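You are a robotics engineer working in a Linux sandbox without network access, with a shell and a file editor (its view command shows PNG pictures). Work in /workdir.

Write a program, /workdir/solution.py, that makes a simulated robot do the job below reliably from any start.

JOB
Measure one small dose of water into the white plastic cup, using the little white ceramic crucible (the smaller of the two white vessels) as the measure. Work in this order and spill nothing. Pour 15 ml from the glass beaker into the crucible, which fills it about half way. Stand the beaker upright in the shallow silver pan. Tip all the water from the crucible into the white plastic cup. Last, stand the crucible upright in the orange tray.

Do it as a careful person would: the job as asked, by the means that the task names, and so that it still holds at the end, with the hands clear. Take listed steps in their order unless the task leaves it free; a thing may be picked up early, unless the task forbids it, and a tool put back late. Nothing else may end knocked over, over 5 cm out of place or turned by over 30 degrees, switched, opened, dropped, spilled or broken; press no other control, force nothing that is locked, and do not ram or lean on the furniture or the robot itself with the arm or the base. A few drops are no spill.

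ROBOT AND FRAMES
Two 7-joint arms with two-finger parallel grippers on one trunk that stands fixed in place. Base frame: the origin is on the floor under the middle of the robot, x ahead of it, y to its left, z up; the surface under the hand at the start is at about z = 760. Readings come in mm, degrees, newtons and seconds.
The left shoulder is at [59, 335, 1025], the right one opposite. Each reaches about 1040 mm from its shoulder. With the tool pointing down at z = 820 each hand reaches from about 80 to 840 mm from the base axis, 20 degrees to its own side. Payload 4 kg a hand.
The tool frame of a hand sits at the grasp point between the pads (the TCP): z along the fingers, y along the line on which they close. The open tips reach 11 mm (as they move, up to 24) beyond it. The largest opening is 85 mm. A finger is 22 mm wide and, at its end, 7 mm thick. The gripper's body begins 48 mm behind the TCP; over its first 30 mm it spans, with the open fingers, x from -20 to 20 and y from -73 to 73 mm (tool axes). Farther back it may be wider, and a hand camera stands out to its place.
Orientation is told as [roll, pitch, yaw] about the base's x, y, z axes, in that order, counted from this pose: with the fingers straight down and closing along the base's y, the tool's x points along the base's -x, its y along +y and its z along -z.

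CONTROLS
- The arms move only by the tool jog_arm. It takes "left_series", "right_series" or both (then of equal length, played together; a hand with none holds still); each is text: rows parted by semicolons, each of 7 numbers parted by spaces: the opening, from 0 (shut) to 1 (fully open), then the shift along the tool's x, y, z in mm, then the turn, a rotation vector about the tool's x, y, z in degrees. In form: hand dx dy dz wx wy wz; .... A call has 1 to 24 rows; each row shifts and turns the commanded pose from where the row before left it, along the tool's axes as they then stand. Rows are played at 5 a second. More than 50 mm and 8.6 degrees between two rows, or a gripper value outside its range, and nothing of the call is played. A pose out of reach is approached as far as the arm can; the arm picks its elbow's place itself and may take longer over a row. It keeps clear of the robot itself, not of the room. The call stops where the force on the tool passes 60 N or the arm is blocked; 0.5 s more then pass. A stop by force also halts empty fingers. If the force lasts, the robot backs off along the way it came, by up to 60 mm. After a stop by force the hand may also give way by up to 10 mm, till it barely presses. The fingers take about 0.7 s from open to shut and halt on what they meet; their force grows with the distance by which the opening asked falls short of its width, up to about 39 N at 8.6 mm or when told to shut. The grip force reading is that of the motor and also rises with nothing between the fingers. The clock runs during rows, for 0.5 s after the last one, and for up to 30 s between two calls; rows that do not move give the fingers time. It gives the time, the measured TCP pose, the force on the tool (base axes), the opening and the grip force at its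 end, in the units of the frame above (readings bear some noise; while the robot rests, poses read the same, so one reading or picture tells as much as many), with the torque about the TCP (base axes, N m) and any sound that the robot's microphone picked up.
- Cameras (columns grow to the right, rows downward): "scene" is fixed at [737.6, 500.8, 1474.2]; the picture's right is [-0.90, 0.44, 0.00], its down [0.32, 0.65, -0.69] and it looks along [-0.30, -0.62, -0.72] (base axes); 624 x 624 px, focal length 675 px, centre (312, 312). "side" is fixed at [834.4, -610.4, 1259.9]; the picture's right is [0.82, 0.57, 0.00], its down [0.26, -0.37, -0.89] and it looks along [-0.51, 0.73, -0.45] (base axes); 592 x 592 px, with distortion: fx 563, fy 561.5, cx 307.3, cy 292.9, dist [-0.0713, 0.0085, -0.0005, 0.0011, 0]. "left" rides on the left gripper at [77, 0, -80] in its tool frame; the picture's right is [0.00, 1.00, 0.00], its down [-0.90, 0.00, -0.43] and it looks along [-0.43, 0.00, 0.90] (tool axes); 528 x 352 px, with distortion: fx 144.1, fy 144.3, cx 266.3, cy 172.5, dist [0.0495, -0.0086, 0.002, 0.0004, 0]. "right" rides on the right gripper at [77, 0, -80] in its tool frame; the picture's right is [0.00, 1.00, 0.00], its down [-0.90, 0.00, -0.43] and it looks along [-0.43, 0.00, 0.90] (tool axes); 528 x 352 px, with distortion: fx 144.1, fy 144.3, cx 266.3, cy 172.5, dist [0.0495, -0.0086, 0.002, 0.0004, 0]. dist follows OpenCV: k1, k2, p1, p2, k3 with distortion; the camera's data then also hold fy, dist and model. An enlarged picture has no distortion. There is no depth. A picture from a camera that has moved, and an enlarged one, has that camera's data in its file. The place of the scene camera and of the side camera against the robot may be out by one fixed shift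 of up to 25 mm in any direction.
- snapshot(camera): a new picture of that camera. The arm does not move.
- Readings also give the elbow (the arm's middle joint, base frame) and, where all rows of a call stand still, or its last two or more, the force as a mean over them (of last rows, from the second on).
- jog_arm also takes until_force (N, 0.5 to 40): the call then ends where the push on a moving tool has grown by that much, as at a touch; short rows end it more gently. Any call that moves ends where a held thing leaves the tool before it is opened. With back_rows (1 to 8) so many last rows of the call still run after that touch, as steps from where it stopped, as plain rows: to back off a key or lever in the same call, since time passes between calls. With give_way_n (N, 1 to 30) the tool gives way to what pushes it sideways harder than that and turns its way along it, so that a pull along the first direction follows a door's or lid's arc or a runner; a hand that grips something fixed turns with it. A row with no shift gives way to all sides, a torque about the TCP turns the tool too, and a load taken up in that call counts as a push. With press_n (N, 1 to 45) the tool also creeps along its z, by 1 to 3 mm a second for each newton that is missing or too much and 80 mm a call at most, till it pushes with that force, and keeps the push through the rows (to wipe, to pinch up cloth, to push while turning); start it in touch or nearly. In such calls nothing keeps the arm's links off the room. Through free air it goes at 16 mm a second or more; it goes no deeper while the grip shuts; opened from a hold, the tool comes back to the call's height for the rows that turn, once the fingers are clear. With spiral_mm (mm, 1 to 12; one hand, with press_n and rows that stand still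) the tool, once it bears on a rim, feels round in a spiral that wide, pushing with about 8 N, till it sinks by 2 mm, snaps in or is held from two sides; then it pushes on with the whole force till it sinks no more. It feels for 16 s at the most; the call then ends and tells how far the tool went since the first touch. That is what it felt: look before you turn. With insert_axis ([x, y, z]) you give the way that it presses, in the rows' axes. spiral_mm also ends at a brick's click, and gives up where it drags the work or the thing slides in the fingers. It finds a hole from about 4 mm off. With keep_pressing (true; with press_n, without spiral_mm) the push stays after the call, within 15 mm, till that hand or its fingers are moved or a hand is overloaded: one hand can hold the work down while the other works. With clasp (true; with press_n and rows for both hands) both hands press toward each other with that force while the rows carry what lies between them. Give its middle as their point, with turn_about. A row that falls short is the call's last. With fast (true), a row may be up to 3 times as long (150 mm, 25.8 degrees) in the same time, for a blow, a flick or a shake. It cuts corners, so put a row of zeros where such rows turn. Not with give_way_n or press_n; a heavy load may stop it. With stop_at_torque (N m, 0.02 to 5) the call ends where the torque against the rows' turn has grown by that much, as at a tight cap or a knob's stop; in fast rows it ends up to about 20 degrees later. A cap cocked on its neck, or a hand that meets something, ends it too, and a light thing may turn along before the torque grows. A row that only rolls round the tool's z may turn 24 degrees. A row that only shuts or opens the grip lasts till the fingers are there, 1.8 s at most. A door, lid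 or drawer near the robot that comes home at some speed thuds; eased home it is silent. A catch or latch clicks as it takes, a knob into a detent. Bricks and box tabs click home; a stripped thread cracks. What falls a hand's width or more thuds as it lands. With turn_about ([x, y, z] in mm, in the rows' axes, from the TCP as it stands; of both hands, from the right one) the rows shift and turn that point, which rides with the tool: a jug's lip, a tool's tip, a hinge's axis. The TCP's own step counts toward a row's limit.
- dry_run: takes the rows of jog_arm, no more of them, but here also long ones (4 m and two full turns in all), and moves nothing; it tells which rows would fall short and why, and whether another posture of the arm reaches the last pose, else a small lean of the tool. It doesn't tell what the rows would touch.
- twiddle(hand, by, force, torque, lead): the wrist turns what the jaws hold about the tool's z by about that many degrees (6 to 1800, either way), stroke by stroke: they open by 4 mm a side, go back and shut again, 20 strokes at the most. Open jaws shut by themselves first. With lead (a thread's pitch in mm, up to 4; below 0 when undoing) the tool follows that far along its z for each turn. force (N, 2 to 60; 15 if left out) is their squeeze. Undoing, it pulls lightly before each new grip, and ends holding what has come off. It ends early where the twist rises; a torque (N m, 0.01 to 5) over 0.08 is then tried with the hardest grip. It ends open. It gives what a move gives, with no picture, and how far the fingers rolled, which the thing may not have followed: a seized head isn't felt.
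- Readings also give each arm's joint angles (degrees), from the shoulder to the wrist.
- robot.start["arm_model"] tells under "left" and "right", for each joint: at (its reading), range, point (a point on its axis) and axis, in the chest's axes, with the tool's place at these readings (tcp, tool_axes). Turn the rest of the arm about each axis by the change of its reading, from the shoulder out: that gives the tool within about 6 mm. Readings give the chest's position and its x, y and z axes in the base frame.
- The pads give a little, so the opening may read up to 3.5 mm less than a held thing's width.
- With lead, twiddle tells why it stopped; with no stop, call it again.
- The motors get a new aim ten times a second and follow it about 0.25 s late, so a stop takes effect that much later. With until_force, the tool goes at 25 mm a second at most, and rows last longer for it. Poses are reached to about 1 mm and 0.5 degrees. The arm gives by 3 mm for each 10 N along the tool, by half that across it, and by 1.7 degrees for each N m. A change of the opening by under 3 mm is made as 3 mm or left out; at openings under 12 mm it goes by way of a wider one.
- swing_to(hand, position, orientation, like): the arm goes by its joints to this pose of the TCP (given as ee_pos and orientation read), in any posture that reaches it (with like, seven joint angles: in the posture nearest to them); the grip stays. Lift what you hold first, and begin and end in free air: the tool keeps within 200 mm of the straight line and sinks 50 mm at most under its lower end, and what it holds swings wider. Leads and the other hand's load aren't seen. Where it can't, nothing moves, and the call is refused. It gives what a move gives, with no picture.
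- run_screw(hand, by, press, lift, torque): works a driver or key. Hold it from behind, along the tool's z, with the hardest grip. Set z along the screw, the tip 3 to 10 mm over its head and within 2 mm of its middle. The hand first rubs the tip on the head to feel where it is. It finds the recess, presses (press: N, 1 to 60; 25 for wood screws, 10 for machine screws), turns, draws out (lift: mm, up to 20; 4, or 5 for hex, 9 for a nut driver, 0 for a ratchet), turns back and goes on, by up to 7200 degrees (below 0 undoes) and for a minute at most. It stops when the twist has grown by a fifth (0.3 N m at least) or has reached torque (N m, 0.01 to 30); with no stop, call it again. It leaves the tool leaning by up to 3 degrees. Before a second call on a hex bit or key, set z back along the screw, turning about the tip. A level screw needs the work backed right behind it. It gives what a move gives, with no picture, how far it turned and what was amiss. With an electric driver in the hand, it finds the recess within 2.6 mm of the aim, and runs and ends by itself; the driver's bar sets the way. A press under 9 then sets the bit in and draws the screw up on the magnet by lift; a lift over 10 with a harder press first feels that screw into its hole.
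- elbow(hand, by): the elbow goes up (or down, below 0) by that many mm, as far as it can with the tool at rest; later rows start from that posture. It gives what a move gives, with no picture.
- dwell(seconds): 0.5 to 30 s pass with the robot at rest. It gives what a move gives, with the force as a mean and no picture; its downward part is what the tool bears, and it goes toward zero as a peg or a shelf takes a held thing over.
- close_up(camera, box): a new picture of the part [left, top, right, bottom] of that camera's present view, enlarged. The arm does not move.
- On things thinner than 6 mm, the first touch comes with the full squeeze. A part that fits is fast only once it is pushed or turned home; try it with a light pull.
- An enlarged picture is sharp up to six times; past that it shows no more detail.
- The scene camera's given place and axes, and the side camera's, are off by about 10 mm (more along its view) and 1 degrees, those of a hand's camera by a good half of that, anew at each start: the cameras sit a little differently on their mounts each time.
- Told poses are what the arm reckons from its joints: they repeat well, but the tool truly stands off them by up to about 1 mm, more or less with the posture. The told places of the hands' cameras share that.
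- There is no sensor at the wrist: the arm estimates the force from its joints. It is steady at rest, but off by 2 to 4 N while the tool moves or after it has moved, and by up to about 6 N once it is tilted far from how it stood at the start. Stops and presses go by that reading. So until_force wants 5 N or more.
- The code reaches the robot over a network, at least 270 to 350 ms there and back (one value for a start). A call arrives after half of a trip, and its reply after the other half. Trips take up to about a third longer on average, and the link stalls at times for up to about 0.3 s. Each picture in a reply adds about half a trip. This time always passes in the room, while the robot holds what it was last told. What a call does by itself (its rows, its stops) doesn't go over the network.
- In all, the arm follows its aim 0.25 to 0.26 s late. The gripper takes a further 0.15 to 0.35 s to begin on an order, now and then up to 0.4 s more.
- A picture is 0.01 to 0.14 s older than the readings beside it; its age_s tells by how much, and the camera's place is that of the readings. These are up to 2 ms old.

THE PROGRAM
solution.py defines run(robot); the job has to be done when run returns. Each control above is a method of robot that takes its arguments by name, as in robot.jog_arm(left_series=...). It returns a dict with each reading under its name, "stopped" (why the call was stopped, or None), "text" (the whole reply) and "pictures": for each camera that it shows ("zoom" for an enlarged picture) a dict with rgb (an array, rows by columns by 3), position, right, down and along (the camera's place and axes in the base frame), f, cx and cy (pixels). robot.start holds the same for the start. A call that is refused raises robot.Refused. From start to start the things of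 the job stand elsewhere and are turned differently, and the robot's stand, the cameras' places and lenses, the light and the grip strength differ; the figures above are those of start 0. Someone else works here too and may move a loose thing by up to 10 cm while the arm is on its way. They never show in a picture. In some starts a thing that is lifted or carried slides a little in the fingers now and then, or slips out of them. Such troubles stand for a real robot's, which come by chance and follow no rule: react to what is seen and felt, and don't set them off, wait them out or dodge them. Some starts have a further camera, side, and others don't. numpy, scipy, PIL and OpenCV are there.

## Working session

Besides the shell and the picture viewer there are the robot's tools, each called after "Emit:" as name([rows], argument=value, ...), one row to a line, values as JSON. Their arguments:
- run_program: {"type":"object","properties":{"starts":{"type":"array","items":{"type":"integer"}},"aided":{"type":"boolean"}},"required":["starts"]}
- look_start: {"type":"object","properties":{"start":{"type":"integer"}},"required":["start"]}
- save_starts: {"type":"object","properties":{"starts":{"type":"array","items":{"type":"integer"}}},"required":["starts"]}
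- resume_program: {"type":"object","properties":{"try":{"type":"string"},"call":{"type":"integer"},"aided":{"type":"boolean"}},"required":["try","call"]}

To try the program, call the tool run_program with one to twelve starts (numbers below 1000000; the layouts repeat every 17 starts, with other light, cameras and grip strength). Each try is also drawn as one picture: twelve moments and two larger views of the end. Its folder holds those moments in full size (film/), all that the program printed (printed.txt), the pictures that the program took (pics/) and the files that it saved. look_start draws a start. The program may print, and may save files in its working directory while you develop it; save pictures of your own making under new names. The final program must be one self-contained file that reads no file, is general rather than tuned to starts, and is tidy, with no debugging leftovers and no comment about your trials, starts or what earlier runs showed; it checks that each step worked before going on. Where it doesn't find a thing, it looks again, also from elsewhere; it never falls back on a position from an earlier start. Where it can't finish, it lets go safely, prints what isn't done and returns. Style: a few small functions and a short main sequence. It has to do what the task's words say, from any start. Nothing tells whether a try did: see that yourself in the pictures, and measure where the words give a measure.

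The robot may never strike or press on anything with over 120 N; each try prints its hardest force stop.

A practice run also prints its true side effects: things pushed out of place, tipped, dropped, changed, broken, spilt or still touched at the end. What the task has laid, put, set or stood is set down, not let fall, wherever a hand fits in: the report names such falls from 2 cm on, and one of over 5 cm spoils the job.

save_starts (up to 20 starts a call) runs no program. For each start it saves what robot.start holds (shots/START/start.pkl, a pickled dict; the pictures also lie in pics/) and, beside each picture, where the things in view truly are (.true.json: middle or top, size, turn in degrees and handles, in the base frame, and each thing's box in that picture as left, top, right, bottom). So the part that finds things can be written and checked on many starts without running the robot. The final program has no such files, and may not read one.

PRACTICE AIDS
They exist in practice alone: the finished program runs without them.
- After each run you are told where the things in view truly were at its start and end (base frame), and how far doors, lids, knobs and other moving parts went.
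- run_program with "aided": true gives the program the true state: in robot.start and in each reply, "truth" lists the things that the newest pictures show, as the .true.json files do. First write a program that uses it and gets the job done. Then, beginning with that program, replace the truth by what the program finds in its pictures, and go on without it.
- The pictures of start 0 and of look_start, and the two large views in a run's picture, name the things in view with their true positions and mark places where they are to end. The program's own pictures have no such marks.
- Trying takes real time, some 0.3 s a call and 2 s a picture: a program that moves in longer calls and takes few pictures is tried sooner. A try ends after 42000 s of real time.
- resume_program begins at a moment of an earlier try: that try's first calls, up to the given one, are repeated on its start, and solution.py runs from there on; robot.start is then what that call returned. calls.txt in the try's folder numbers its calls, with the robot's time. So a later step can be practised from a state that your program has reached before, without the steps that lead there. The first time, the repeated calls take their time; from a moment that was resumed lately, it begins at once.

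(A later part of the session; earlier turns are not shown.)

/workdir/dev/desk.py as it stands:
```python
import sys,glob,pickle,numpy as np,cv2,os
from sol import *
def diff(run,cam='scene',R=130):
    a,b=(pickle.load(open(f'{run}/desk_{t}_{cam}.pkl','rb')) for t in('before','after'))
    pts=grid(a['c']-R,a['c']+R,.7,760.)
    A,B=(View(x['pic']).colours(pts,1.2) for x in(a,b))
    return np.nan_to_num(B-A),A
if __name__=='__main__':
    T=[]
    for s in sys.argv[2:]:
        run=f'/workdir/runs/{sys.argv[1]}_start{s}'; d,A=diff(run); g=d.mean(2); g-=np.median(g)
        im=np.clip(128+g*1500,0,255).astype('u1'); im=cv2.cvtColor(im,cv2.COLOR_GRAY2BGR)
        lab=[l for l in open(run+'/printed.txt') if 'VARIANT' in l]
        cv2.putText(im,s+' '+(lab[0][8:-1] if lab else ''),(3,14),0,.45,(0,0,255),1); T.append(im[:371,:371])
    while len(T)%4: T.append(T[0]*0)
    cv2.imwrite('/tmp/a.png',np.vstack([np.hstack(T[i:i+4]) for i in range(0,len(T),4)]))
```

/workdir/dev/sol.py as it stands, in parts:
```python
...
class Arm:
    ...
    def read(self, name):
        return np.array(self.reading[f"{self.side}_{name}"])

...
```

Emit:
run_program(starts=[102,107,110,114,27,116,120,122,124,126,129,131], aided=true)

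```text
start 102: the program ran to its end; ended at 171 s after 76 calls; force stops 0; side effects: none; picture: runs/024_start102/film.png
truly, at the start (base frame, mm): lab beaker middle [431.0, -39.0, 807.0], turned 10.0 degrees; crucible middle [468.0, 62.0, 780.0], turned -9.0 degrees; weighing pan middle [442.0, -208.0, 768.0], turned -159.0 degrees; plastic cup middle [671.0, 214.0, 790.0], turned 135.0 degrees; small sample tray middle [690.0, 36.0, 772.0], turned -50.0 degrees
truly, at the end (base frame, mm): lab beaker middle [442.0, -212.0, 811.0], turned 85.0 degrees; crucible middle [468.0, 62.0, 780.0], turned -9.0 degrees; weighing pan middle [442.0, -208.0, 767.0], turned -159.0 degrees; plastic cup middle [671.0, 214.0, 790.0], turned 135.0 degrees; small sample tray middle [690.0, 36.0, 772.0], turned -50.0 degrees; bench cloth middle [363.0, 618.0, 901.0], its own corners [[250.0, 707.0, 901.0], [271.0, 511.0, 901.0], [469.0, 532.0, 901.0], [447.0, 728.0, 901.0]], 100% lying open; keyboard middle [510.0, -540.0, 773.0], turned -87.0 degrees; focus knob middle [410.0, 760.0, 948.0], turned to 0.0 degrees (shut 0.0, open 270.0); metallurgical microscope power switch middle [335.0, 800.0, 941.0], turned to -0.0 degrees (shut 0.0, open 24.0); flat monitor middle [760.0, -600.0, 920.0], turned -93.0 degrees
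truly, parts that move: focus knob turns from 0 (shut) to 270 (open) degrees: 0 at the start, 0 to 0 on the way, 0 at the end; metallurgical microscope power switch turns from 0 (shut) to 24 (open) degrees: -0 at the start, -0 to -0 on the way, -0 at the end
VARIANT {}
14.9 ml are in the crucible
calls 72 clock 170 real 1429

start 107: the program ran to its end; ended at 152 s after 72 calls; force stops 0; side effects: none; picture: runs/024_start107/film.png
truly, at the start (base frame, mm): lab beaker middle [526.0, -266.0, 807.0], turned -176.0 degrees; crucible middle [507.0, -17.0, 780.0], turned -70.0 degrees; weighing pan middle [778.0, -131.0, 768.0], turned 67.0 degrees; plastic cup middle [599.0, 56.0, 790.0], turned -52.0 degrees; small sample tray middle [790.0, 191.0, 772.0], turned -45.0 degrees
truly, at the end (base frame, mm): lab beaker middle [780.0, -129.0, 811.0], turned -131.0 degrees; crucible middle [507.0, -17.0, 780.0], turned -70.0 degrees; weighing pan middle [778.0, -131.0, 767.0], turned 67.0 degrees; plastic cup middle [599.0, 56.0, 790.0], turned -52.0 degrees; small sample tray middle [790.0, 191.0, 772.0], turned -45.0 degrees; bench cloth middle [413.0, 568.0, 901.0], its own corners [[300.0, 657.0, 901.0], [322.0, 461.0, 901.0], [519.0, 482.0, 901.0], [497.0, 678.0, 901.0]], 100% lying open; keyboard middle [560.0, -590.0, 773.0], turned -87.0 degrees
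VARIANT {'twist': 12}
14.4 ml are in the crucible
calls 68 clock 151 real 1285

start 110: the program ran to its end; ended at 138 s after 70 calls; force stops 0; side effects: none; picture: runs/024_start110/film.png
truly, at the start (base frame, mm): lab beaker middle [564.0, -225.0, 807.0], turned -126.0 degrees; crucible middle [393.0, -153.0, 780.0], turned 52.0 degrees; weighing pan middle [611.0, -65.0, 768.0], turned -57.0 degrees; plastic cup middle [431.0, 29.0, 790.0], turned -162.0 degrees; small sample tray middle [515.0, 296.0, 772.0], turned -133.0 degrees
truly, at the end (base frame, mm): lab beaker middle [612.0, -62.0, 811.0], turned -97.0 degrees; crucible middle [393.0, -153.0, 780.0], turned 51.0 degrees; weighing pan middle [611.0, -65.0, 767.0], turned -57.0 degrees; plastic cup middle [431.0, 29.0, 790.0], turned -162.0 degrees; small sample tray middle [515.0, 296.0, 772.0], turned -133.0 degrees; bench cloth middle [363.0, 618.0, 901.0], its own corners [[250.0, 707.0, 901.0], [271.0, 511.0, 901.0], [469.0, 532.0, 901.0], [447.0, 728.0, 901.0]], 100% lying open; keyboard middle [510.0, -540.0, 773.0], turned -87.0 degrees; flat monitor middle [760.0, -600.0, 920.0], turned -93.0 degrees
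VARIANT {'pivot': 3.5}
13.8 ml are in the crucible
calls 66 clock 137 real 1031

start 114: the program ran to its end; ended at 157 s after 80 calls; force stops 0; side effects: none; picture: runs/024_start114/film.png
truly, at the start (base frame, mm): lab beaker middle [532.0, 71.0, 807.0], turned 77.0 degrees; crucible middle [495.0, -29.0, 780.0], turned 40.0 degrees; weighing pan middle [643.0, -196.0, 768.0], turned 110.0 degrees; plastic cup middle [432.0, 147.0, 790.0], turned -147.0 degrees; small sample tray middle [686.0, 129.0, 772.0], turned -100.0 degrees; bench cloth middle [363.0, 618.0, 901.0], its own corners [[250.0, 707.0, 901.0], [272.0, 511.0, 901.0], [469.0, 532.0, 901.0], [447.0, 728.0, 901.0]], 100% lying open
truly, at the end (base frame, mm): lab beaker middle [642.0, -198.0, 811.0], turned 89.0 degrees; crucible middle [495.0, -30.0, 780.0], turned 40.0 degrees; weighing pan middle [643.0, -196.0, 767.0], turned 110.0 degrees; plastic cup middle [432.0, 147.0, 790.0], turned -147.0 degrees; small sample tray middle [686.0, 129.0, 772.0], turned -100.0 degrees; bench cloth middle [363.0, 618.0, 901.0], its own corners [[250.0, 707.0, 901.0], [272.0, 511.0, 901.0], [469.0, 532.0, 901.0], [447.0, 728.0, 901.0]], 100% lying open; keyboard middle [510.0, -540.0, 773.0], turned -87.0 degrees; focus knob middle [410.0, 760.0, 948.0], turned to 0.0 degrees (shut 0.0, open 270.0); metallurgical microscope power switch middle [335.0, 800.0, 941.0], turned to -0.0 degrees (shut 0.0, open 24.0); flat monitor middle [760.0, -600.0, 920.0], turned -93.0 degrees
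truly, parts that move: focus knob turns from 0 (shut) to 270 (open) degrees: 0 at the start, 0 to 0 on the way, 0 at the end; metallurgical microscope power switch turns from 0 (shut) to 24 (open) degrees: -0 at the start, -0 to -0 on the way, -0 at the end
VARIANT {'twist': 12, 'pivot': 3.5}
14.6 ml are in the crucible
calls 76 clock 156 real 1644

start 27: the program ran to its end; ended at 176 s after 90 calls; force stops 0; side effects: none; picture: runs/024_start27/film.png
truly, at the start (base frame, mm): lab beaker middle [547.0, -175.0, 807.0], turned 74.0 degrees; crucible middle [425.0, -8.0, 780.0], turned -40.0 degrees; weighing pan middle [757.0, -28.0, 768.0], turned 95.0 degrees; plastic cup middle [518.0, 226.0, 790.0], turned 88.0 degrees; small sample tray middle [689.0, 139.0, 772.0], turned -154.0 degrees; bench cloth middle [363.0, 618.0, 901.0], its own corners [[250.0, 707.0, 901.0], [272.0, 511.0, 901.0], [469.0, 532.0, 901.0], [447.0, 728.0, 901.0]], 100% lying open
truly, at the end (base frame, mm): lab beaker middle [758.0, -29.0, 811.0], turned 154.0 degrees; crucible middle [425.0, -8.0, 780.0], turned -40.0 degrees; weighing pan middle [757.0, -28.0, 767.0], turned 95.0 degrees; plastic cup middle [518.0, 226.0, 790.0], turned 88.0 degrees; small sample tray middle [689.0, 139.0, 772.0], turned -154.0 degrees; bench cloth middle [363.0, 618.0, 901.0], its own corners [[250.0, 707.0, 901.0], [272.0, 511.0, 901.0], [469.0, 532.0, 901.0], [447.0, 728.0, 901.0]], 100% lying open; keyboard middle [510.0, -540.0, 773.0], turned -87.0 degrees; flat monitor middle [760.0, -600.0, 920.0], turned -93.0 degrees
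VARIANT {}
14.3 ml are in the crucible
calls 86 clock 175 real 1815

start 116: the program ran to its end; ended at 175 s after 84 calls; force stops 0; side effects: none; picture: runs/024_start116/film.png
truly, at the start (base frame, mm): lab beaker middle [392.0, -64.0, 807.0], turned 12.0 degrees; crucible middle [395.0, -175.0, 780.0], turned 130.0 degrees; weighing pan middle [595.0, 10.0, 768.0], turned 103.0 degrees; plastic cup middle [390.0, 45.0, 790.0], turned -22.0 degrees; small sample tray middle [580.0, 171.0, 772.0], turned 78.0 degrees; keyboard middle [510.0, -540.0, 773.0], turned -87.0 degrees; flat monitor middle [760.0, -600.0, 920.0], turned -93.0 degrees
truly, at the end (base frame, mm): lab beaker middle [595.0, 13.0, 811.0], turned -95.0 degrees; crucible middle [395.0, -175.0, 780.0], turned 130.0 degrees; weighing pan middle [595.0, 10.0, 767.0], turned 103.0 degrees; plastic cup middle [390.0, 45.0, 790.0], turned -22.0 degrees; small sample tray middle [580.0, 171.0, 772.0], turned 78.0 degrees; bench cloth middle [363.0, 618.0, 901.0], its own corners [[250.0, 707.0, 901.0], [272.0, 511.0, 901.0], [469.0, 532.0, 901.0], [447.0, 728.0, 901.0]], 100% lying open; keyboard middle [510.0, -540.0, 773.0], turned -87.0 degrees; focus knob middle [410.0, 760.0, 948.0], turned to 0.0 degrees (shut 0.0, open 270.0); metallurgical microscope power switch middle [335.0, 800.0, 941.0], turned to -0.0 degrees (shut 0.0, open 24.0); flat monitor middle [760.0, -600.0, 920.0], turned -93.0 degrees
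truly, parts that move: focus knob turns from 0 (shut) to 270 (open) degrees: 0 at the start, 0 to 0 on the way, 0 at the end; metallurgical microscope power switch turns from 0 (shut) to 24 (open) degrees: -0 at the start, -0 to -0 on the way, -0 at the end
VARIANT {'twist': 12}
14.9 ml are in the crucible
calls 80 clock 174 real 1581

start 120: the program ran to its end; ended at 182 s after 87 calls; force stops 0; side effects: none; picture: runs/024_start120/film.png
truly, at the start (base frame, mm): lab beaker middle [416.0, -220.0, 807.0], turned 20.0 degrees; crucible middle [551.0, 53.0, 780.0], turned 98.0 degrees; weighing pan middle [577.0, -135.0, 768.0], turned 111.0 degrees; plastic cup middle [501.0, 136.0, 790.0], turned -7.0 degrees; small sample tray middle [700.0, 166.0, 772.0], turned 37.0 degrees
truly, at the end (base frame, mm): lab beaker middle [577.0, -135.0, 811.0], turned 35.0 degrees; crucible middle [551.0, 53.0, 780.0], turned 98.0 degrees; weighing pan middle [577.0, -135.0, 767.0], turned 111.0 degrees; plastic cup middle [501.0, 136.0, 790.0], turned -7.0 degrees; small sample tray middle [700.0, 166.0, 772.0], turned 37.0 degrees; bench cloth middle [363.0, 618.0, 901.0], its own corners [[250.0, 707.0, 901.0], [271.0, 511.0, 901.0], [469.0, 532.0, 901.0], [447.0, 728.0, 901.0]], 100% lying open; keyboard middle [510.0, -540.0, 773.0], turned -87.0 degrees; focus knob middle [410.0, 760.0, 948.0], turned to 0.0 degrees (shut 0.0, open 270.0); metallurgical microscope power switch middle [335.0, 800.0, 941.0], turned to -0.0 degrees (shut 0.0, open 24.0); flat monitor middle [760.0, -600.0, 920.0], turned -93.0 degrees
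truly, parts that move: focus knob turns from 0 (shut) to 270 (open) degrees: 0 at the start, 0 to 0 on the way, 0 at the end; metallurgical microscope power switch turns from 0 (shut) to 24 (open) degrees: -0 at the start, -0 to -0 on the way, -0 at the end
VARIANT {'pivot': 3.5}
15.3 ml are in the crucible
calls 83 clock 181 real 1442

start 122: the program ran to its end; ended at 164 s after 80 calls; force stops 0; side effects: none; picture: runs/024_start122/film.png
truly, at the start (base frame, mm): lab beaker middle [551.0, -182.0, 807.0], turned 88.0 degrees; crucible middle [476.0, 27.0, 780.0], turned -104.0 degrees; weighing pan middle [771.0, -107.0, 768.0], turned -173.0 degrees; plastic cup middle [550.0, 12.0, 790.0], turned 9.0 degrees; small sample tray middle [697.0, 167.0, 772.0], turned 112.0 degrees
truly, at the end (base frame, mm): lab beaker middle [773.0, -108.0, 811.0], turned 131.0 degrees; crucible middle [476.0, 27.0, 780.0], turned -104.0 degrees; weighing pan middle [771.0, -107.0, 767.0], turned -173.0 degrees; plastic cup middle [550.0, 12.0, 790.0], turned 9.0 degrees; small sample tray middle [697.0, 167.0, 772.0], turned 112.0 degrees; bench cloth middle [413.0, 618.0, 901.0], its own corners [[300.0, 707.0, 901.0], [321.0, 511.0, 901.0], [519.0, 532.0, 901.0], [497.0, 728.0, 901.0]], 100% lying open; keyboard middle [560.0, -540.0, 773.0], turned -87.0 degrees; focus knob middle [460.0, 760.0, 948.0], turned to 0.0 degrees (shut 0.0, open 270.0); metallurgical microscope power switch middle [385.0, 800.0, 941.0], turned to -0.0 degrees (shut 0.0, open 24.0)
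truly, parts that move: focus knob turns from 0 (shut) to 270 (open) degrees: 0 at the start, 0 to 0 on the way, 0 at the end; metallurgical microscope power switch turns from 0 (shut) to 24 (open) degrees: -0 at the start, -0 to -0 on the way, -0 at the end
VARIANT {'twist': 12, 'pivot': 3.5}
14.9 ml are in the crucible
calls 76 clock 163 real 1629

start 124: the program ran to its end; ended at 176 s after 86 calls; force stops 0; side effects: none; picture: runs/024_start124/film.png
truly, at the start (base frame, mm): lab beaker middle [526.0, -266.0, 807.0], turned -176.0 degrees; crucible middle [507.0, -17.0, 780.0], turned -70.0 degrees; weighing pan middle [778.0, -131.0, 768.0], turned 67.0 degrees; plastic cup middle [599.0, 56.0, 790.0], turned -52.0 degrees; small sample tray middle [790.0, 191.0, 772.0], turned -45.0 degrees; bench cloth middle [413.0, 568.0, 901.0], its own corners [[300.0, 657.0, 901.0], [322.0, 461.0, 901.0], [519.0, 482.0, 901.0], [497.0, 678.0, 901.0]], 100% lying open
truly, at the end (base frame, mm): lab beaker middle [780.0, -129.0, 811.0], turned -131.0 degrees; crucible middle [507.0, -17.0, 780.0], turned -70.0 degrees; weighing pan middle [778.0, -131.0, 767.0], turned 67.0 degrees; plastic cup middle [599.0, 56.0, 790.0], turned -52.0 degrees; small sample tray middle [790.0, 191.0, 772.0], turned -45.0 degrees; bench cloth middle [413.0, 568.0, 901.0], its own corners [[300.0, 657.0, 901.0], [322.0, 461.0, 901.0], [519.0, 482.0, 901.0], [497.0, 678.0, 901.0]], 100% lying open; focus knob middle [460.0, 710.0, 948.0], turned to 0.0 degrees (shut 0.0, open 270.0); metallurgical microscope power switch middle [385.0, 750.0, 941.0], turned to -0.0 degrees (shut 0.0, open 24.0); keyboard middle [560.0, -590.0, 773.0], turned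 -87.0 degrees
truly, parts that move: focus knob turns from 0 (shut) to 270 (open) degrees: 0 at the start, 0 to 0 on the way, 0 at the end; metallurgical microscope power switch turns from 0 (shut) to 24 (open) degrees: -0 at the start, -0 to -0 on the way, -0 at the end
VARIANT {}
14.7 ml are in the crucible
calls 82 clock 174 real 1638

start 126: the program ran to its end; ended at 170 s after 82 calls; force stops 0; side effects: none; picture: runs/024_start126/film.png
truly, at the start (base frame, mm): lab beaker middle [436.0, -189.0, 807.0], turned 119.0 degrees; crucible middle [530.0, -98.0, 780.0], turned -114.0 degrees; weighing pan middle [568.0, -215.0, 768.0], turned 93.0 degrees; plastic cup middle [469.0, 277.0, 790.0], turned 21.0 degrees; small sample tray middle [672.0, 128.0, 772.0], turned -139.0 degrees
truly, at the end (base frame, mm): lab beaker middle [571.0, -217.0, 811.0], turned 131.0 degrees; crucible middle [530.0, -98.0, 780.0], turned -114.0 degrees; weighing pan middle [568.0, -215.0, 767.0], turned 93.0 degrees; plastic cup middle [469.0, 277.0, 790.0], turned 21.0 degrees; small sample tray middle [672.0, 128.0, 772.0], turned -139.0 degrees; bench cloth middle [363.0, 618.0, 901.0], its own corners [[250.0, 707.0, 901.0], [272.0, 511.0, 901.0], [469.0, 532.0, 901.0], [447.0, 728.0, 901.0]], 100% lying open; keyboard middle [510.0, -540.0, 773.0], turned -87.0 degrees; focus knob middle [410.0, 760.0, 948.0], turned to 0.0 degrees (shut 0.0, open 270.0); metallurgical microscope power switch middle [335.0, 800.0, 941.0], turned to -0.0 degrees (shut 0.0, open 24.0); flat monitor middle [760.0, -600.0, 920.0], turned -93.0 degrees
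truly, parts that move: focus knob turns from 0 (shut) to 270 (open) degrees: 0 at the start, 0 to 0 on the way, 0 at the end; metallurgical microscope power switch turns from 0 (shut) to 24 (open) degrees: -0 at the start, -0 to -0 on the way, -0 at the end
VARIANT {'twist': 12}
14.7 ml are in the crucible
calls 78 clock 168 real 1593

start 129: the program ran to its end; ended at 434 s after 244 calls; force stops 0; side effects: none; picture: runs/024_start129/film.png
truly, at the start (base frame, mm): lab beaker middle [548.0, -175.0, 807.0], turned 74.0 degrees; crucible middle [425.0, -8.0, 780.0], turned -40.0 degrees; weighing pan middle [757.0, -28.0, 768.0], turned 95.0 degrees; plastic cup middle [518.0, 226.0, 790.0], turned 88.0 degrees; small sample tray middle [689.0, 139.0, 772.0], turned -154.0 degrees
truly, at the end (base frame, mm): lab beaker middle [506.0, 68.0, 807.0], turned 44.0 degrees; crucible middle [425.0, -8.0, 780.0], turned -40.0 degrees; weighing pan middle [757.0, -28.0, 768.0], turned 95.0 degrees; plastic cup middle [518.0, 226.0, 790.0], turned 88.0 degrees; small sample tray middle [689.0, 139.0, 772.0], turned -154.0 degrees; bench cloth middle [363.0, 618.0, 901.0], its own corners [[250.0, 707.0, 901.0], [271.0, 511.0, 901.0], [469.0, 532.0, 901.0], [447.0, 728.0, 901.0]], 100% lying open; keyboard middle [510.0, -540.0, 773.0], turned -87.0 degrees; focus knob middle [410.0, 760.0, 948.0], turned to 0.0 degrees (shut 0.0, open 270.0); metallurgical microscope power switch middle [335.0, 800.0, 941.0], turned to -0.0 degrees (shut 0.0, open 24.0); flat monitor middle [760.0, -600.0, 920.0], turned -93.0 degrees
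truly, parts that move: focus knob turns from 0 (shut) to 270 (open) degrees: 0 at the start, 0 to 0 on the way, 0 at the end; metallurgical microscope power switch turns from 0 (shut) to 24 (open) degrees: -0 at the start, -0 to -0 on the way, -0 at the end
VARIANT {'pivot': 3.5}
Taking it afresh: the beaker has slid too far
Taking it afresh: the beaker has slid too far
Taking it afresh: the beaker has slid too far
Taking it afresh: the beaker has slid too far
Taking it afresh: the beaker has slid too far
Taking it afresh: the beaker has slid too far
Taking it afresh: the beaker has slid too far
Taking it afresh: the beaker has slid too far
Taking it afresh: the beaker has slid too far
Taking it afresh: the beaker has slid too far
Taking it afresh: the beaker has slid too far
calls 240 clock 433 real 828

start 131: the program ran to its end; ended at 158 s after 80 calls; force stops 0; side effects: none; picture: runs/024_start131/film.png
truly, at the start (base frame, mm): lab beaker middle [532.0, 71.0, 807.0], turned 77.0 degrees; crucible middle [495.0, -29.0, 780.0], turned 40.0 degrees; weighing pan middle [643.0, -196.0, 768.0], turned 110.0 degrees; plastic cup middle [432.0, 147.0, 790.0], turned -147.0 degrees; small sample tray middle [686.0, 129.0, 772.0], turned -100.0 degrees
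truly, at the end (base frame, mm): lab beaker middle [643.0, -198.0, 811.0], turned 90.0 degrees; crucible middle [495.0, -30.0, 780.0], turned 40.0 degrees; weighing pan middle [643.0, -196.0, 767.0], turned 110.0 degrees; plastic cup middle [432.0, 147.0, 790.0], turned -147.0 degrees; small sample tray middle [686.0, 129.0, 772.0], turned -100.0 degrees; bench cloth middle [363.0, 618.0, 901.0], its own corners [[250.0, 707.0, 901.0], [272.0, 511.0, 901.0], [469.0, 532.0, 901.0], [447.0, 728.0, 901.0]], 100% lying open; keyboard middle [510.0, -540.0, 773.0], turned -87.0 degrees; focus knob middle [410.0, 760.0, 948.0], turned to 0.0 degrees (shut 0.0, open 270.0); metallurgical microscope power switch middle [335.0, 800.0, 941.0], turned to -0.0 degrees (shut 0.0, open 24.0); flat monitor middle [760.0, -600.0, 920.0], turned -93.0 degrees
truly, parts that move: focus knob turns from 0 (shut) to 270 (open) degrees: 0 at the start, 0 to 0 on the way, 0 at the end; metallurgical microscope power switch turns from 0 (shut) to 24 (open) degrees: -0 at the start, -0 to -0 on the way, -0 at the end
VARIANT {'twist': 12, 'pivot': 3.5}
14.5 ml are in the crucible
calls 76 clock 156 real 1670
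```

```bash
cd /workdir; grep -v "sight\|plan" runs/024_start129/ev.txt | head -40 | cut -c1-170; python3 dev/desk.py 024 102 107 110 114 27 116 120 122 124 126 131
```

```text
20 58 take grip beaker sc 0.62 slide [-1.2  0.   0.4] tw 0 L40.1 w 69.9 err [-0.4 -0.1  0.4] tilt 0/0 lvl 45.4
22 61 take grip beaker sc 0.59 slide [ -2.9   0.  -12.2] tw 0 L40.1 w 70.5 err [-0.6  0.5  0.1] tilt 0/0 lvl 45.2
28 71 measure_out RAISE Slipped the beaker has slid too far
32 79 put_down/touch_down touch 1.0 stopped in row 6 (left hand): the force on the tool changed by as much as was asked; the commanded pose now lies on the row's line, as
48 106 take RAISE Slipped the beaker has slid too far
52 112 put_down/touch_down touch 1.0 stopped in row 4 (left hand): the force on the tool changed by as much as was asked; the commanded pose now lies on the row's line, a
68 140 take RAISE Slipped the beaker has slid too far
72 146 put_down/touch_down touch 1.1 stopped in row 3 (left hand): the force on the tool changed by as much as was asked; the commanded pose now lies on the row's line, a
88 174 take RAISE Slipped the beaker has slid too far
92 180 put_down/touch_down touch 0.8 stopped in row 3 (left hand): the force on the tool changed by as much as was asked; the commanded pose now lies on the row's line, a
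108 207 take RAISE Slipped the beaker has slid too far
112 213 put_down/touch_down touch 1.5 stopped in row 3 (left hand): the force on the tool changed by as much as was asked; the commanded pose now lies on the row's line, 
128 241 take RAISE Slipped the beaker has slid too far
132 247 put_down/touch_down touch 1.2 stopped in row 3 (left hand): the force on the tool changed by as much as was asked; the commanded pose now lies on the row's line, 
148 274 take RAISE Slipped the beaker has slid too far
152 280 put_down/touch_down touch 1.3 stopped in row 3 (left hand): the force on the tool changed by as much as was asked; the commanded pose now lies on the row's line, 
168 308 take RAISE Slipped the beaker has slid too far
172 315 put_down/touch_down touch 0.9 stopped in row 3 (left hand): the force on the tool changed by as much as was asked; the commanded pose now lies on the row's line, 
188 342 take RAISE Slipped the beaker has slid too far
192 348 put_down/touch_down touch 1.1 stopped in row 3 (left hand): the force on the tool changed by as much as was asked; the commanded pose now lies on the row's line, 
208 377 take RAISE Slipped the beaker has slid too far
212 383 put_down/touch_down touch 1.4 stopped in row 3 (left hand): the force on the tool changed by as much as was asked; the commanded pose now lies on the row's line, 
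228 411 take RAISE Slipped the beaker has slid too far
232 417 put_down/touch_down touch 1.2 stopped in row 3 (left hand): the force on the tool changed by as much as was asked; the commanded pose now lies on the row's line, 
```

```bash
cd /workdir; for s in 107 110 114 120 122 131; do echo == $s; grep "grip\|BURST\|CONTENT\|touch" runs/024_start$s/ev.txt | sed -e 's/.*grip beaker sc [0-9.]* slide.*tw \(-\?[0-9]*\) \(L[0-9.-]*\).*tilt \([^ ]*\).*/t\1 \2 \3;/' -e 's/.*BURST.*/BURST/' -e 's/.*CONTENT \([0-9.]*\).*/C\1/' -e 's/.*touch \([0-9.-]*\).*/touch\1/' | tr '\n' ' '; echo; done
```

```text
== 107
t-9 L30.1 0/0; t-9 L30.1 0/0; t-12 L30.1 0/0; t-12 L30.1 25/25; C0.0 t-12 L30.1 25/25; t-12 L30.1 41/41; BURST C14.4 t-12 L30.1 0/0; t-12 L30.1 0/0; touch-0.1 
== 110
t0 L30.2 0/0; t0 L30.2 1/1; t0 L33.7 4/0; t0 L31.0 4/3; t0 L30.2 25/25; C0.0 t0 L30.2 25/25; t0 L30.2 41/41; BURST C13.8 t0 L30.2 0/0; t0 L30.2 0/0; touch-1.0 
== 114
t-12 L39.7 0/0; t-12 L39.7 0/1; t-12 L43.2 4/0; t-12 L41.0 4/3; t-12 L40.0 25/25; C0.0 t-12 L40.0 25/25; t-12 L40.0 40/40; BURST C12.1 t-12 L40.0 26/26; t-12 L40.0 42/43; BURST C14.6 t-12 L40.0 0/0; t-12 L40.0 0/0; touch0.6 
== 120
t0 L0.2 0/0; t0 L0.2 0/0; t0 L3.7 3/0; t0 L1.5 3/2; t0 L-0.0 25/25; C0.0 t0 L-0.0 25/25; t0 L-0.0 41/41; BURST C12.8 t0 L-0.0 26/25; t0 L-0.0 43/43; BURST C15.3 t0 L-0.0 0/0; t0 L-0.0 0/0; touch1.5 
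== 122
t-12 L40.0 0/0; t-12 L40.0 0/0; t-12 L43.5 4/0; t-12 L41.3 4/2; t-12 L40.3 24/25; C0.0 t-12 L40.3 24/25; t-12 L40.3 41/41; BURST C11.5 t-12 L40.3 26/26; t-12 L40.3 43/43; BURST C14.9 t-12 L40.3 0/0; t-12 L40.3 0/0; touch0.4 
== 131
t-12 L40.1 0/0; t-12 L40.1 1/0; t-12 L43.6 3/0; t-12 L41.1 3/2; t-12 L40.4 24/25; C0.0 t-12 L40.4 25/25; t-12 L40.4 40/41; BURST C11.7 t-12 L40.4 25/25; t-12 L40.4 42/43; BURST C14.5 t-12 L40.4 0/0; t-12 L40.4 0/0; touch-0.7 
```

View /tmp/a.png

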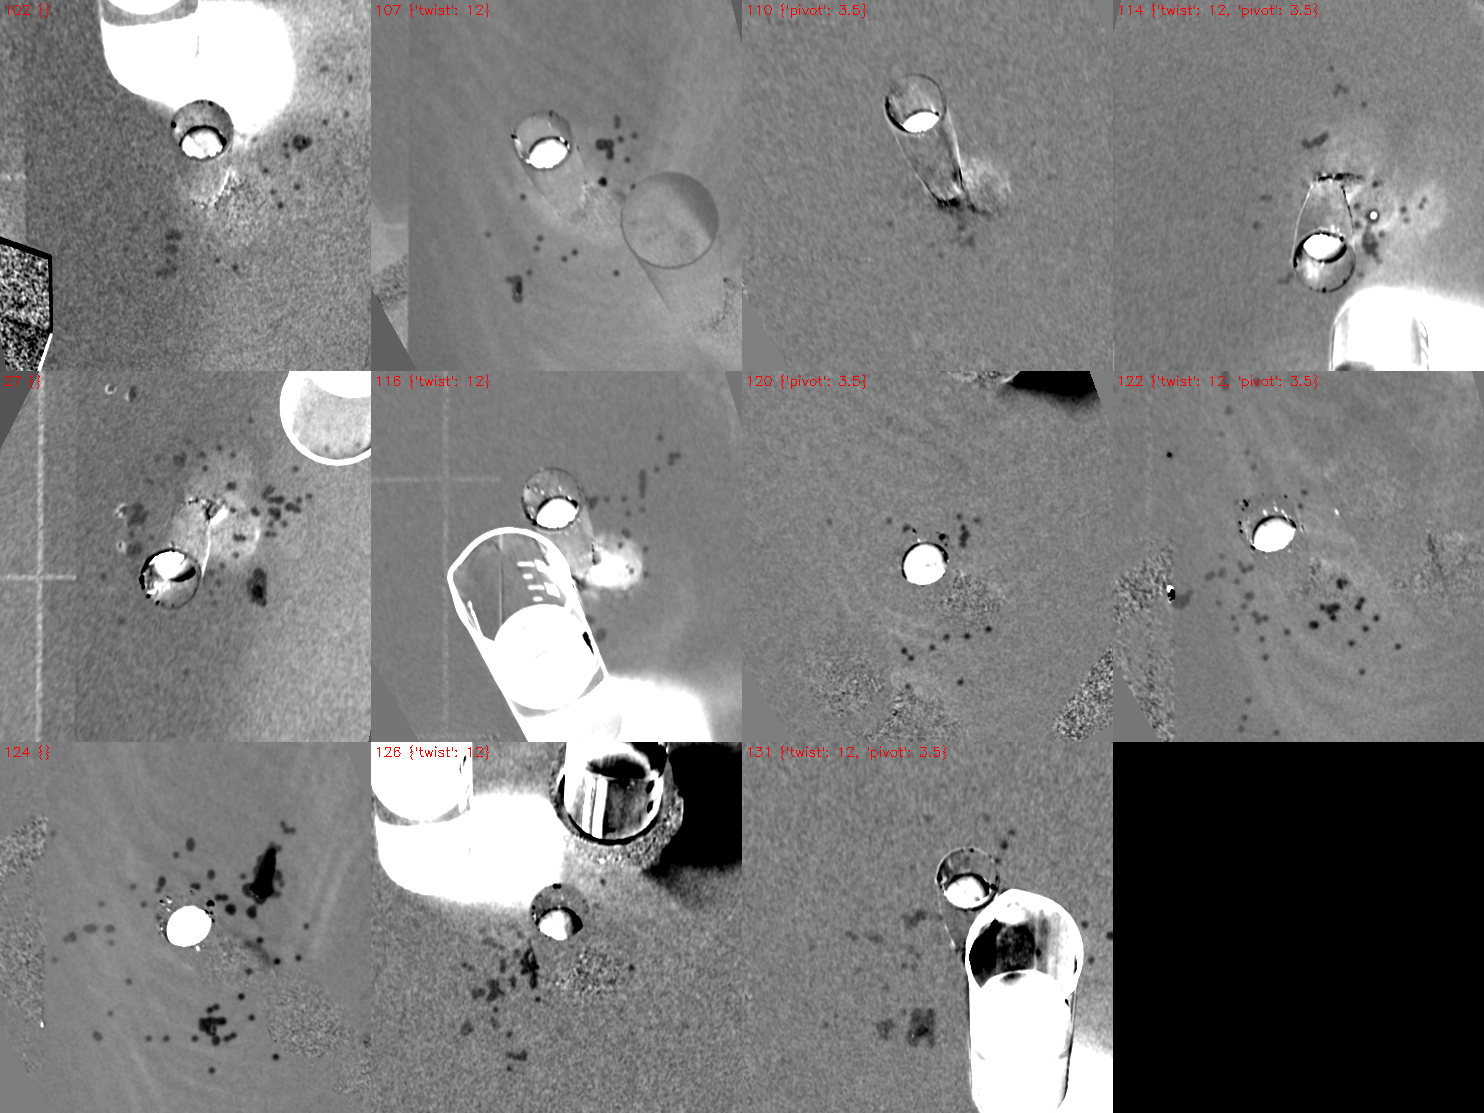

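```bash
cd /workdir; head -34 runs/024_start129/log.txt | tail -22 | cut -c1-200; head -24 runs/024_start129/ev.txt | cut -c1-170; ls runs/024_start129/ | head -30 | tr '\n' ' '
```

```text
15 49.5 take jog_arm left [560.1, -129.2, 881.0] [0.4, 39.5, 74.2] [3.9, 66.8, -57.7, 62.9, 15.8, 54.4, 67.7] 85.3 [1.1, -1.1, 2.6] None 
16 53.8 take jog_arm left [547.9, -173.7, 828.5] [-0.2, 40.0, 73.8] [8.8, 71.5, -55.6, 62.3, 17.0, 48.0, 67.4] 85.3 [1.0, -0.8, 0.7] None 
18 56.5 take jog_arm left [548.1, -173.8, 828.7] [-0.2, 40.1, 73.8] [8.8, 71.5, -55.6, 62.3, 17.0, 48.0, 67.4] 69.9 [0.5, -0.9, 2.0] None 
19 57.6 take jog_arm left [548.2, -173.8, 828.8] [-0.1, 40.1, 73.9] [8.8, 71.5, -55.6, 62.2, 17.0, 48.0, 67.4] 69.9 [-0.4, -1.4, 2.8] None 
21 60.7 take jog_arm left [547.6, -172.5, 841.1] [-0.2, 40.1, 73.9] [8.6, 70.4, -55.9, 62.4, 16.6, 48.8, 67.0] 70.5 [-0.6, 0.6, 1.3] None 
23 63.9  swing_to left [547.2, -172.3, 841.1] [0.0, 40.1, 74.0] [6.8, 73.9, -64.4, 62.2, 27.9, 50.8, 60.5] 70.5 [-1.3, 1.1, 3.5] None 
24 65.5  swing_to left [547.6, -172.6, 841.1] [-0.1, 40.2, 74.0] [5.5, 77.6, -72.7, 62.1, 38.5, 53.5, 55.0] 70.5 [-1.0, -1.1, 2.0] None 
25 66.7 measure_out jog_arm left [547.8, -172.3, 854.3] [-0.1, 40.1, 73.9] [5.5, 76.5, -72.9, 61.7, 37.8, 54.5, 54.8] 70.5 [0.6, -0.9, -1.8] None 
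26 71.3 measure_out jog_arm left [514.6, 79.3, 855.3] [0.0, 43.3, 44.1] [-16.5, 81.4, -81.8, 64.7, 35.3, 86.5, 91.6] 70.5 [0.4, -1.2, -1.0] None 
29 74.2 put_down jog_arm left [514.4, 79.1, 854.6] [0.0, 43.3, 44.1] [-16.5, 81.5, -81.8, 64.7, 35.3, 86.4, 91.6] 70.5 [-0.2, -1.1, -1.1] None 
30 75.4 put_down/touch_down jog_arm left [512.6, 77.1, 854.9] [-0.3, 43.8, 43.9] [-16.6, 81.6, -81.9, 65.1, 35.1, 86.1, 91.6] 70.5 [0.6, -1.3, -1.1] None 
31 76.6 put_down/touch_down jog_arm left [512.9, 78.1, 854.3] [-0.3, 43.8, 43.9] [-16.7, 81.7, -81.9, 65.0, 35.2, 86.1, 91.7] 70.5 [1.8, -1.8, -2.5] None 
32 78.7 put_down/touch_down jog_arm left [512.4, 77.4, 842.9] [0.1, 43.3, 44.1] [-16.5, 82.2, -81.0, 65.5, 35.6, 85.1, 91.9] 70.5 [-0.3, -1.3, -0.2] stopped in row 6 (left hand): the force on the tool
33 80.7 put_down jog_arm left [512.6, 78.0, 843.0] [0.1, 43.3, 44.1] [-16.6, 82.2, -81.0, 65.4, 35.6, 85.2, 92.0] 85.3 [0.4, -0.6, 2.7] None 
34 83.1 put_down jog_arm left [546.0, 109.4, 891.5] [0.0, 43.3, 44.1] [-15.9, 79.0, -81.8, 55.1, 33.2, 95.1, 95.8] 85.3 [0.2, -1.0, -0.2] None 
35 84.3 put_down jog_arm left [545.8, 109.4, 909.8] [0.1, 43.3, 44.1] [-15.6, 77.4, -82.2, 54.1, 32.2, 96.5, 95.2] 85.3 [1.0, 0.9, 2.0] None 
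37 90.0 take jog_arm left [545.8, 109.5, 909.8] [0.1, 43.3, 44.1] [-15.6, 77.5, -82.2, 54.1, 32.2, 96.5, 95.2] 85.3 [0.8, 1.0, 1.9] None 
38 92.3 take jog_arm left [390.2, 111.5, 910.7] [0.2, 32.7, 68.2] [-36.2, 58.6, -83.5, 109.6, 33.4, 53.5, 57.0] 85.3 [1.2, -0.1, 1.8] None 
39 94.3 take jog_arm left [521.0, 110.8, 909.5] [0.0, 29.9, 73.9] [-27.8, 62.5, -77.4, 87.0, 35.2, 63.6, 60.8] 85.3 [0.1, -0.2, 1.8] None 
41 96.0 take jog_arm left [521.2, 112.0, 893.6] [-0.1, 29.9, 73.9] [-27.8, 63.5, -76.3, 88.2, 36.1, 61.7, 61.0] 85.3 [-0.7, -0.1, 3.7] None 
43 97.8 take jog_arm left [520.8, 109.9, 888.3] [0.0, 30.4, 73.9] [-27.8, 64.1, -76.1, 88.5, 36.3, 60.9, 61.0] 85.3 [-0.8, -0.3, 2.7] None 
44 102.1 take jog_arm left [511.0, 76.1, 828.0] [0.0, 29.9, 73.9] [-22.8, 67.4, -70.3, 92.0, 40.3, 52.0, 57.7] 85.3 [1.1, 0.0, 1.7] None 
6 20  plan left cost 0.79 lee 29 lean 40 (0 h-45) (0 h-106) (-20 h-136) (0 h-16)
6 20  plan right cost 0.95 lee 24 lean 30 (0 h45) (-20 h-106) (20 h149) (0 h59)
8 34  plan left cost 0.68 lee 30 lean 40 (0 h-106) (-20 h-136) (0 h-16)
12 46 take sight l beaker OK sc 0.62 [ 548.  -173.2] err [-0.6 -0.1] dz -0.6 head -106/-106 depth None
14 48 take sight l beaker OK sc 0.62 [ 547.8 -173.1] err [-0.7 -0. ] dz -0.2 head -106/-106 depth None
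17 54 take sight l beaker OK sc 0.57 [ 548.2 -172.1] err [-0.4  1. ] dz 1.0 head -106/-106 depth None
20 58 take grip beaker sc 0.62 slide [-1.2  0.   0.4] tw 0 L40.1 w 69.9 err [-0.4 -0.1  0.4] tilt 0/0 lvl 45.4
22 61 take grip beaker sc 0.59 slide [ -2.9   0.  -12.2] tw 0 L40.1 w 70.5 err [-0.6  0.5  0.1] tilt 0/0 lvl 45.2
22 61  plan left cost 0.60 lee 24 lean 43.60017198656147 (-20 h-135) (0 h-15)
27 71 measure_out sight l crucible OK sc 0.34 [425.1  -8.2] err [ 0.1 -0.2] dz -1.9 
28 71 measure_out RAISE Slipped the beaker has slid too far
32 79 put_down/touch_down touch 1.0 stopped in row 6 (left hand): the force on the tool changed by as much as was asked; the commanded pose now lies on the row's line, as
36 84 find sight l beaker OK sc 0.59 [511.   76.2] err [0.5 0.9] dz -0.0 head -106/-136 depth None
36 84  plan left cost 0.57 lee 26 lean 30 (0 h-106) (0 h-91) (-20 h-46)
40 94 take sight l beaker OK sc 0.60 [510.9  75.8] err [0.5 0.4] dz -0.1 head -106/-136 depth None
42 96 take sight l beaker OK sc 0.61 [510.6  75.8] err [0.2 0.5] dz -0.1 head -106/-136 depth None
45 102 take sight l beaker OK sc 0.53 [510.9  76.9] err [0.5 1.5] dz 1.3 head -106/-136 depth None
48 106 take RAISE Slipped the beaker has slid too far
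52 112 put_down/touch_down touch 1.0 stopped in row 4 (left hand): the force on the tool changed by as much as was asked; the commanded pose now lies on the row's line, a
56 118 find sight l beaker OK sc 0.55 [510.3  75.2] err [-0.2 -0.1] dz -0.2 head -106/-136 depth None
56 118  plan left cost 0.54 lee 26 lean 30 (0 h-106) (0 h-91) (-20 h-46)
60 128 take sight l beaker OK sc 0.57 [510.5  75.4] err [ 0. -0.] dz -0.2 head -106/-136 depth None
62 130 take sight l beaker OK sc 0.60 [510.2  75.3] err [-0.2 -0.1] dz -0.1 head -106/-136 depth None
65 136 take sight l beaker OK sc 0.58 [510.4  76.4] err [0.  1.1] dz 1.1 head -106/-136 depth None
__pycache__ calls.txt desk_after_scene.pkl desk_after_side.pkl desk_before_scene.pkl desk_before_side.pkl ev.txt film film.png log.txt p012_take_left_beaker.pkl p014_take_left_beaker.pkl p017_take_left_beaker.pkl p020_take_left_beaker.pkl p022_take_left_beaker.pkl p027_measu_left_crucible.pkl p028_measu_left_beaker.pkl p036_find_left_beaker.pkl p040_take_left_beaker.pkl p042_take_left_beaker.pkl p045_take_left_beaker.pkl p048_take_left_beaker.pkl p056_find_left_beaker.pkl p060_take_left_beaker.pkl p062_take_left_beaker.pkl p065_take_left_beaker.pkl p068_take_left_beaker.pkl p076_find_left_beaker.pkl p080_take_left_beaker.pkl p082_take_left_beaker.pkl 
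```

```bash
cd /workdir; for s in 102 27 116 124 126 107 110 114 120 122 131; do echo -n "$s: "; grep "grip\|BURST\|CONTENT\|touch" runs/024_start$s/ev.txt | grep measure_out | sed -e 's/.*grip beaker sc [0-9.]* slide.*tw \(-\?[0-9]*\) \(L[0-9.-]*\).*err \(\[.*\]\) tilt \(4[^ ]*\).*/t\1 \2 \3 \4;/' -e 's/.*grip beaker.*//' -e 's/.*BURST \[ *\([0-9.]*\).* \([0-9.]*\) *\] brim \([0-9.]*\).*/B\1-\2@\3/' -e 's/.*CONTENT \([0-9.]*\).*/C\1/' | tr -s '\n ' ' '; echo; done; cat dev/loss2.py | head -30
```

```text
102:  C0.0 t0 L20.2 [-0.5 0.7 -0.6] 41/41; B6.7-8.3@50.0 C14.9 
27:  C0.0 t0 L40.2 [ 0.1 0.6 -2.4] 40/40; B6.7-8.3@49.1 C11.3 t0 L40.2 [-1.7 0.6 -2.2] 40/42; B5.6-6.1@51.2 C11.4 t-3 L40.2 [-1.2 0.7 -2.1] 40/42; B7.5-@51.2 C14.3 
116:  C0.0 t-12 L30.1 [1.2 0.6 3.5] 40/40; B6.7-8.3@49.8 C11.6 t-12 L30.1 [1.9 0.6 4.2] 43/43; B5.4-5.8@51.8 C14.9 
124:  C0.0 t0 L30.3 [ 0.1 -0.3 -1.2] 41/41; B6.7-8.3@49.8 C13.2 t0 L30.3 [ 0.5 0. -1.3] 43/43; B4.7-4.9@52.1 C14.7 
126:  C0.0 t-12 L29.8 [-0.5 0.4 -1.6] 41/41; B6.7-8.3@50.0 C13.4 t-12 L29.8 [-0.4 0.9 -1.8] 43/43; B4.5-4.7@52.4 C14.7 
107:  C0.0 t-12 L30.1 [-0. 0.1 -0.1] 41/41; B6.7-8.3@50.0 C14.4 
110: t0 L33.7 [-3.4 -0.4 -1.9] 4/0; t0 L31.0 [-1.7 -0.4 -1.4] 4/3; C0.0 t0 L30.2 [-0.3 -0.2 -0.4] 41/41; B6.7-8.3@49.9 C13.8 
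114: t-12 L43.2 [-1.9 0.1 -1.1] 4/0; t-12 L41.0 [-0.8 0.2 -0.8] 4/3; C0.0 t-12 L40.0 [ 0.1 -0.1 -0.7] 40/40; B6.7-8.3@49.6 C12.1 t-12 L40.0 [ 0.6 -0.3 -0.6] 42/43; B5.-5.4@51.7 C14.6 
120:  C0.0 t0 L-0.0 [1.7 0.3 0.9] 41/41; B6.7-8.3@49.6 C12.8 t0 L-0.0 [ 1.4 -0.3 1. ] 43/43; B5.1-5.4@51.8 C15.3 
122: t-12 L43.5 [-3.1 2.9 -0.3] 4/0; t-12 L41.3 [-1.9 2.9 -0. ] 4/2; C0.0 t-12 L40.3 [ 0.1 2.6 -1.2] 41/41; B6.7-8.3@49.9 C11.5 t-12 L40.3 [ 0.4 2.7 -0.8] 43/43; B5.5-5.9@51.9 C14.9 
131:  C0.0 t-12 L40.4 [-0. 0.7 -1.5] 40/41; B6.7-8.3@49.7 C11.7 t-12 L40.4 [ 0.2 -0.2 -1.5] 42/43; B5.3-5.7@51.7 C14.5 
from data import *
import sys,re
R=defaultdict(lambda:[[],[]])
for e in standing(tuple(sys.argv[1:])):
    if e['t'].name!='beaker' or 'surve' in e['f']: continue
    tag=e['f'].split('/')[1]
    if '_find' in tag: continue
    r,sc=fit_rim(e['v'],e['t'],e['guess'],e['reach'],7)
    if sc<.25: continue
    d,c=water_depth(e['t'],e['v'],r)
    R[e['f'].split('/')[0]]['stand' in tag].append(round(d,1))
for k,(a,b) in R.items():
    ev=open(f'/workdir/runs/{k}/ev.txt').read(); c=re.findall(r'measure_out CONTENT ([\d.]+)',ev); tw=re.findall(r'measure_out grip beaker.* tw (-?\d+)',ev)
    if a and b and c: print(k,a[-3:],b,c[1:],'tw',tw[2:],'loss %.1f'%((b[-1]-np.median(a))*3.42-float(c[-1])))
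```

```bash
cd /workdir; cat > dev/yield.py <<'EOF'
import glob,re,numpy as np
R=[]
for f in sorted(glob.glob('/workdir/runs/02*/ev.txt')):
    ev=open(f).read().split('\n'); 
    if '023' in f and "'pivot" in open(f.replace('ev.txt','printed.txt')).read(): continue
    seq=[]; lean=None; vol=0
    for l in ev:
        m=re.search(r'plan .* lean (-?[\d.]+)',l)
        if m and not seq: lean=float(m[1])
        m=re.search(r'measure_out grip beaker.*err \[ *(\S+) +(\S+) +(\S+) *\]',l)
        m=re.search(r'BURST \[(.*?)\] brim ([\d.]+)',l)
        if m: b=np.array(m[1].split(),float); brim=float(m[2]); seq.append([b.mean(),len(b),brim,None])
        m=re.search(r'measure_out CONTENT ([\d.]+)',l)
        if m and seq and seq[-1][3] is None: seq[-1][3]=float(m[1])
    if seq and seq[0][3] is not None and abs(seq[0][0]-7.5)<.15: R.append((f[14:-7].replace('_start','.'),lean,seq))
for L in(0,10,20,30,40):
    print(L,*['%s:%.1f@%.1f%s'%(n[1:],s[0][3],s[0][2],''.join('>%.1f'%x[3] for x in s[1:] if x[3] is not None)) for n,l,s in R if abs(l-L)<5.1])
EOF
python3 dev/yield.py
```

```text
0 20.103:0.0@49.7>0.0 21.103:7.8@49.8>0.0>0.0>0.0>0.0>0.0>0.0 24.120:12.8@49.6>15.3
10 20.117:12.4@49.7>14.6 21.134:12.4@49.7>15.3
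20 20.116:12.0@49.5>14.0 21.132:14.2@50.0 21.21:6.2@49.9>12.4>15.1 23.102:14.5@50.2 24.102:14.9@50.0
30 20.120:14.0@50.0 20.121:13.2@49.9>13.2>13.5>15.1 20.122:13.6@50.3>15.0 20.124:12.6@49.9>15.8 20.125:3.0@50.0>14.5 20.6:12.8@49.9>14.5 21.126:13.5@50.0>15.0 21.127:15.1@50.3 21.128:8.0@50.0>13.7>15.5 21.130:15.5@50.5 21.133:13.8@49.9 23.107:12.8@49.9>15.5 23.116:12.0@49.9>14.7 23.124:12.4@49.9>15.7 23.126:13.1@50.0>14.4 24.107:14.4@50.0 24.110:13.8@49.9 24.116:11.6@49.8>14.9 24.124:13.2@49.8>14.7 24.126:13.4@50.0>14.7
40 20.123:6.4@49.7>14.7 21.10:0.0@49.3>4.2>15.8 21.129:12.6@49.9>15.1 21.131:11.3@49.7>15.5 23.27:10.6@49.4>15.1 24.114:12.1@49.6>14.6 24.122:11.5@49.9>14.9 24.131:11.7@49.7>14.5 24.27:11.3@49.1>11.4>14.3
```

```bash
cd /workdir; grep -H "Looking again\|Taking it\|Stopped\|Thinking" runs/0{1[5-9],2[0-2]}_*/printed.txt | sed -e 's/runs.//' -e 's/.printed.txt//' | sort | uniq -c | cut -c5-130; ls runs/022_start146
```

```text
 11 019_start103:Looking again: the crucible is not where it was
  1 019_start103:Stopped: the beaker gives too much trouble. Not done: pour the dose into the crucible; stand the beaker in th
  1 019_start105:Looking again: the tray is not where it was
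  1 019_start107:Looking again: the tray is not where it was
  1 019_start109:Looking again: the tray is not where it was
  1 019_start111:Looking again: the tray is not where it was
 12 019_start116:Looking again: the beaker is not where it was
  1 019_start116:Stopped: the beaker gives too much trouble. Not done: pour the dose into the crucible; stand the beaker in th
  1 020_start10:Stopped: the beaker is not to be seen. Not done: pour the dose into the crucible; stand the beaker in the pan;
  1 020_start10:Taking it afresh: the beaker is slipping out
  1 020_start120:Stopped: it found no way there; nothing moved. Not done: 
  2 020_start123:Looking again: the tray is not where it was
  1 020_start21:Stopped: the beaker is not to be seen. Not done: pour the dose into the crucible; stand the beaker in the pan;
  1 020_start21:Taking it afresh: the beaker has slid too far
  1 020_start21:Taking it afresh: the beaker is slipping out
  1 021_start103:Stopped: the crucible does not fill. Not done: pour the dose into the crucible; stand the beaker in the pan; 
  1 021_start127:Stopped: the crucible is not to be seen. Not done: tip the water into the cup; stand the crucible in the tray
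  1 021_start127:Taking it afresh: the crucible has left the hand
  1 021_start130:Stopped: the left arm has no clear way. Not done: tip the water into the cup; stand the crucible in the tray
  2 021_start132:Taking it afresh: the crucible has slid too far
  1 021_start21:Taking it afresh: the beaker has left the hand
  1 021_start21:Taking it afresh: the beaker has slid too far
  1 022_start141:Looking again: the crucible is not where it was
  1 022_start141:Looking again: the pan is not where it was
  1 022_start141:Taking it afresh: the crucible has slid too far
  1 022_start142:Taking it afresh: the crucible has slid too far
  1 022_start144:Looking again: the crucible is not where it was
  1 022_start144:Taking it afresh: the beaker has slid too far
  1 022_start144:Taking it afresh: the crucible has slid too far
  1 022_start145:Looking again: the spout points another way
  1 022_start145:Stopped: the left arm has no clear way. Not done: pour the dose into the crucible; stand the beaker in the pa
  1 022_start146:Taking it afresh: the crucible has left the hand
calls.txt
film
film.png
pics
printed.txt
solution.py
```

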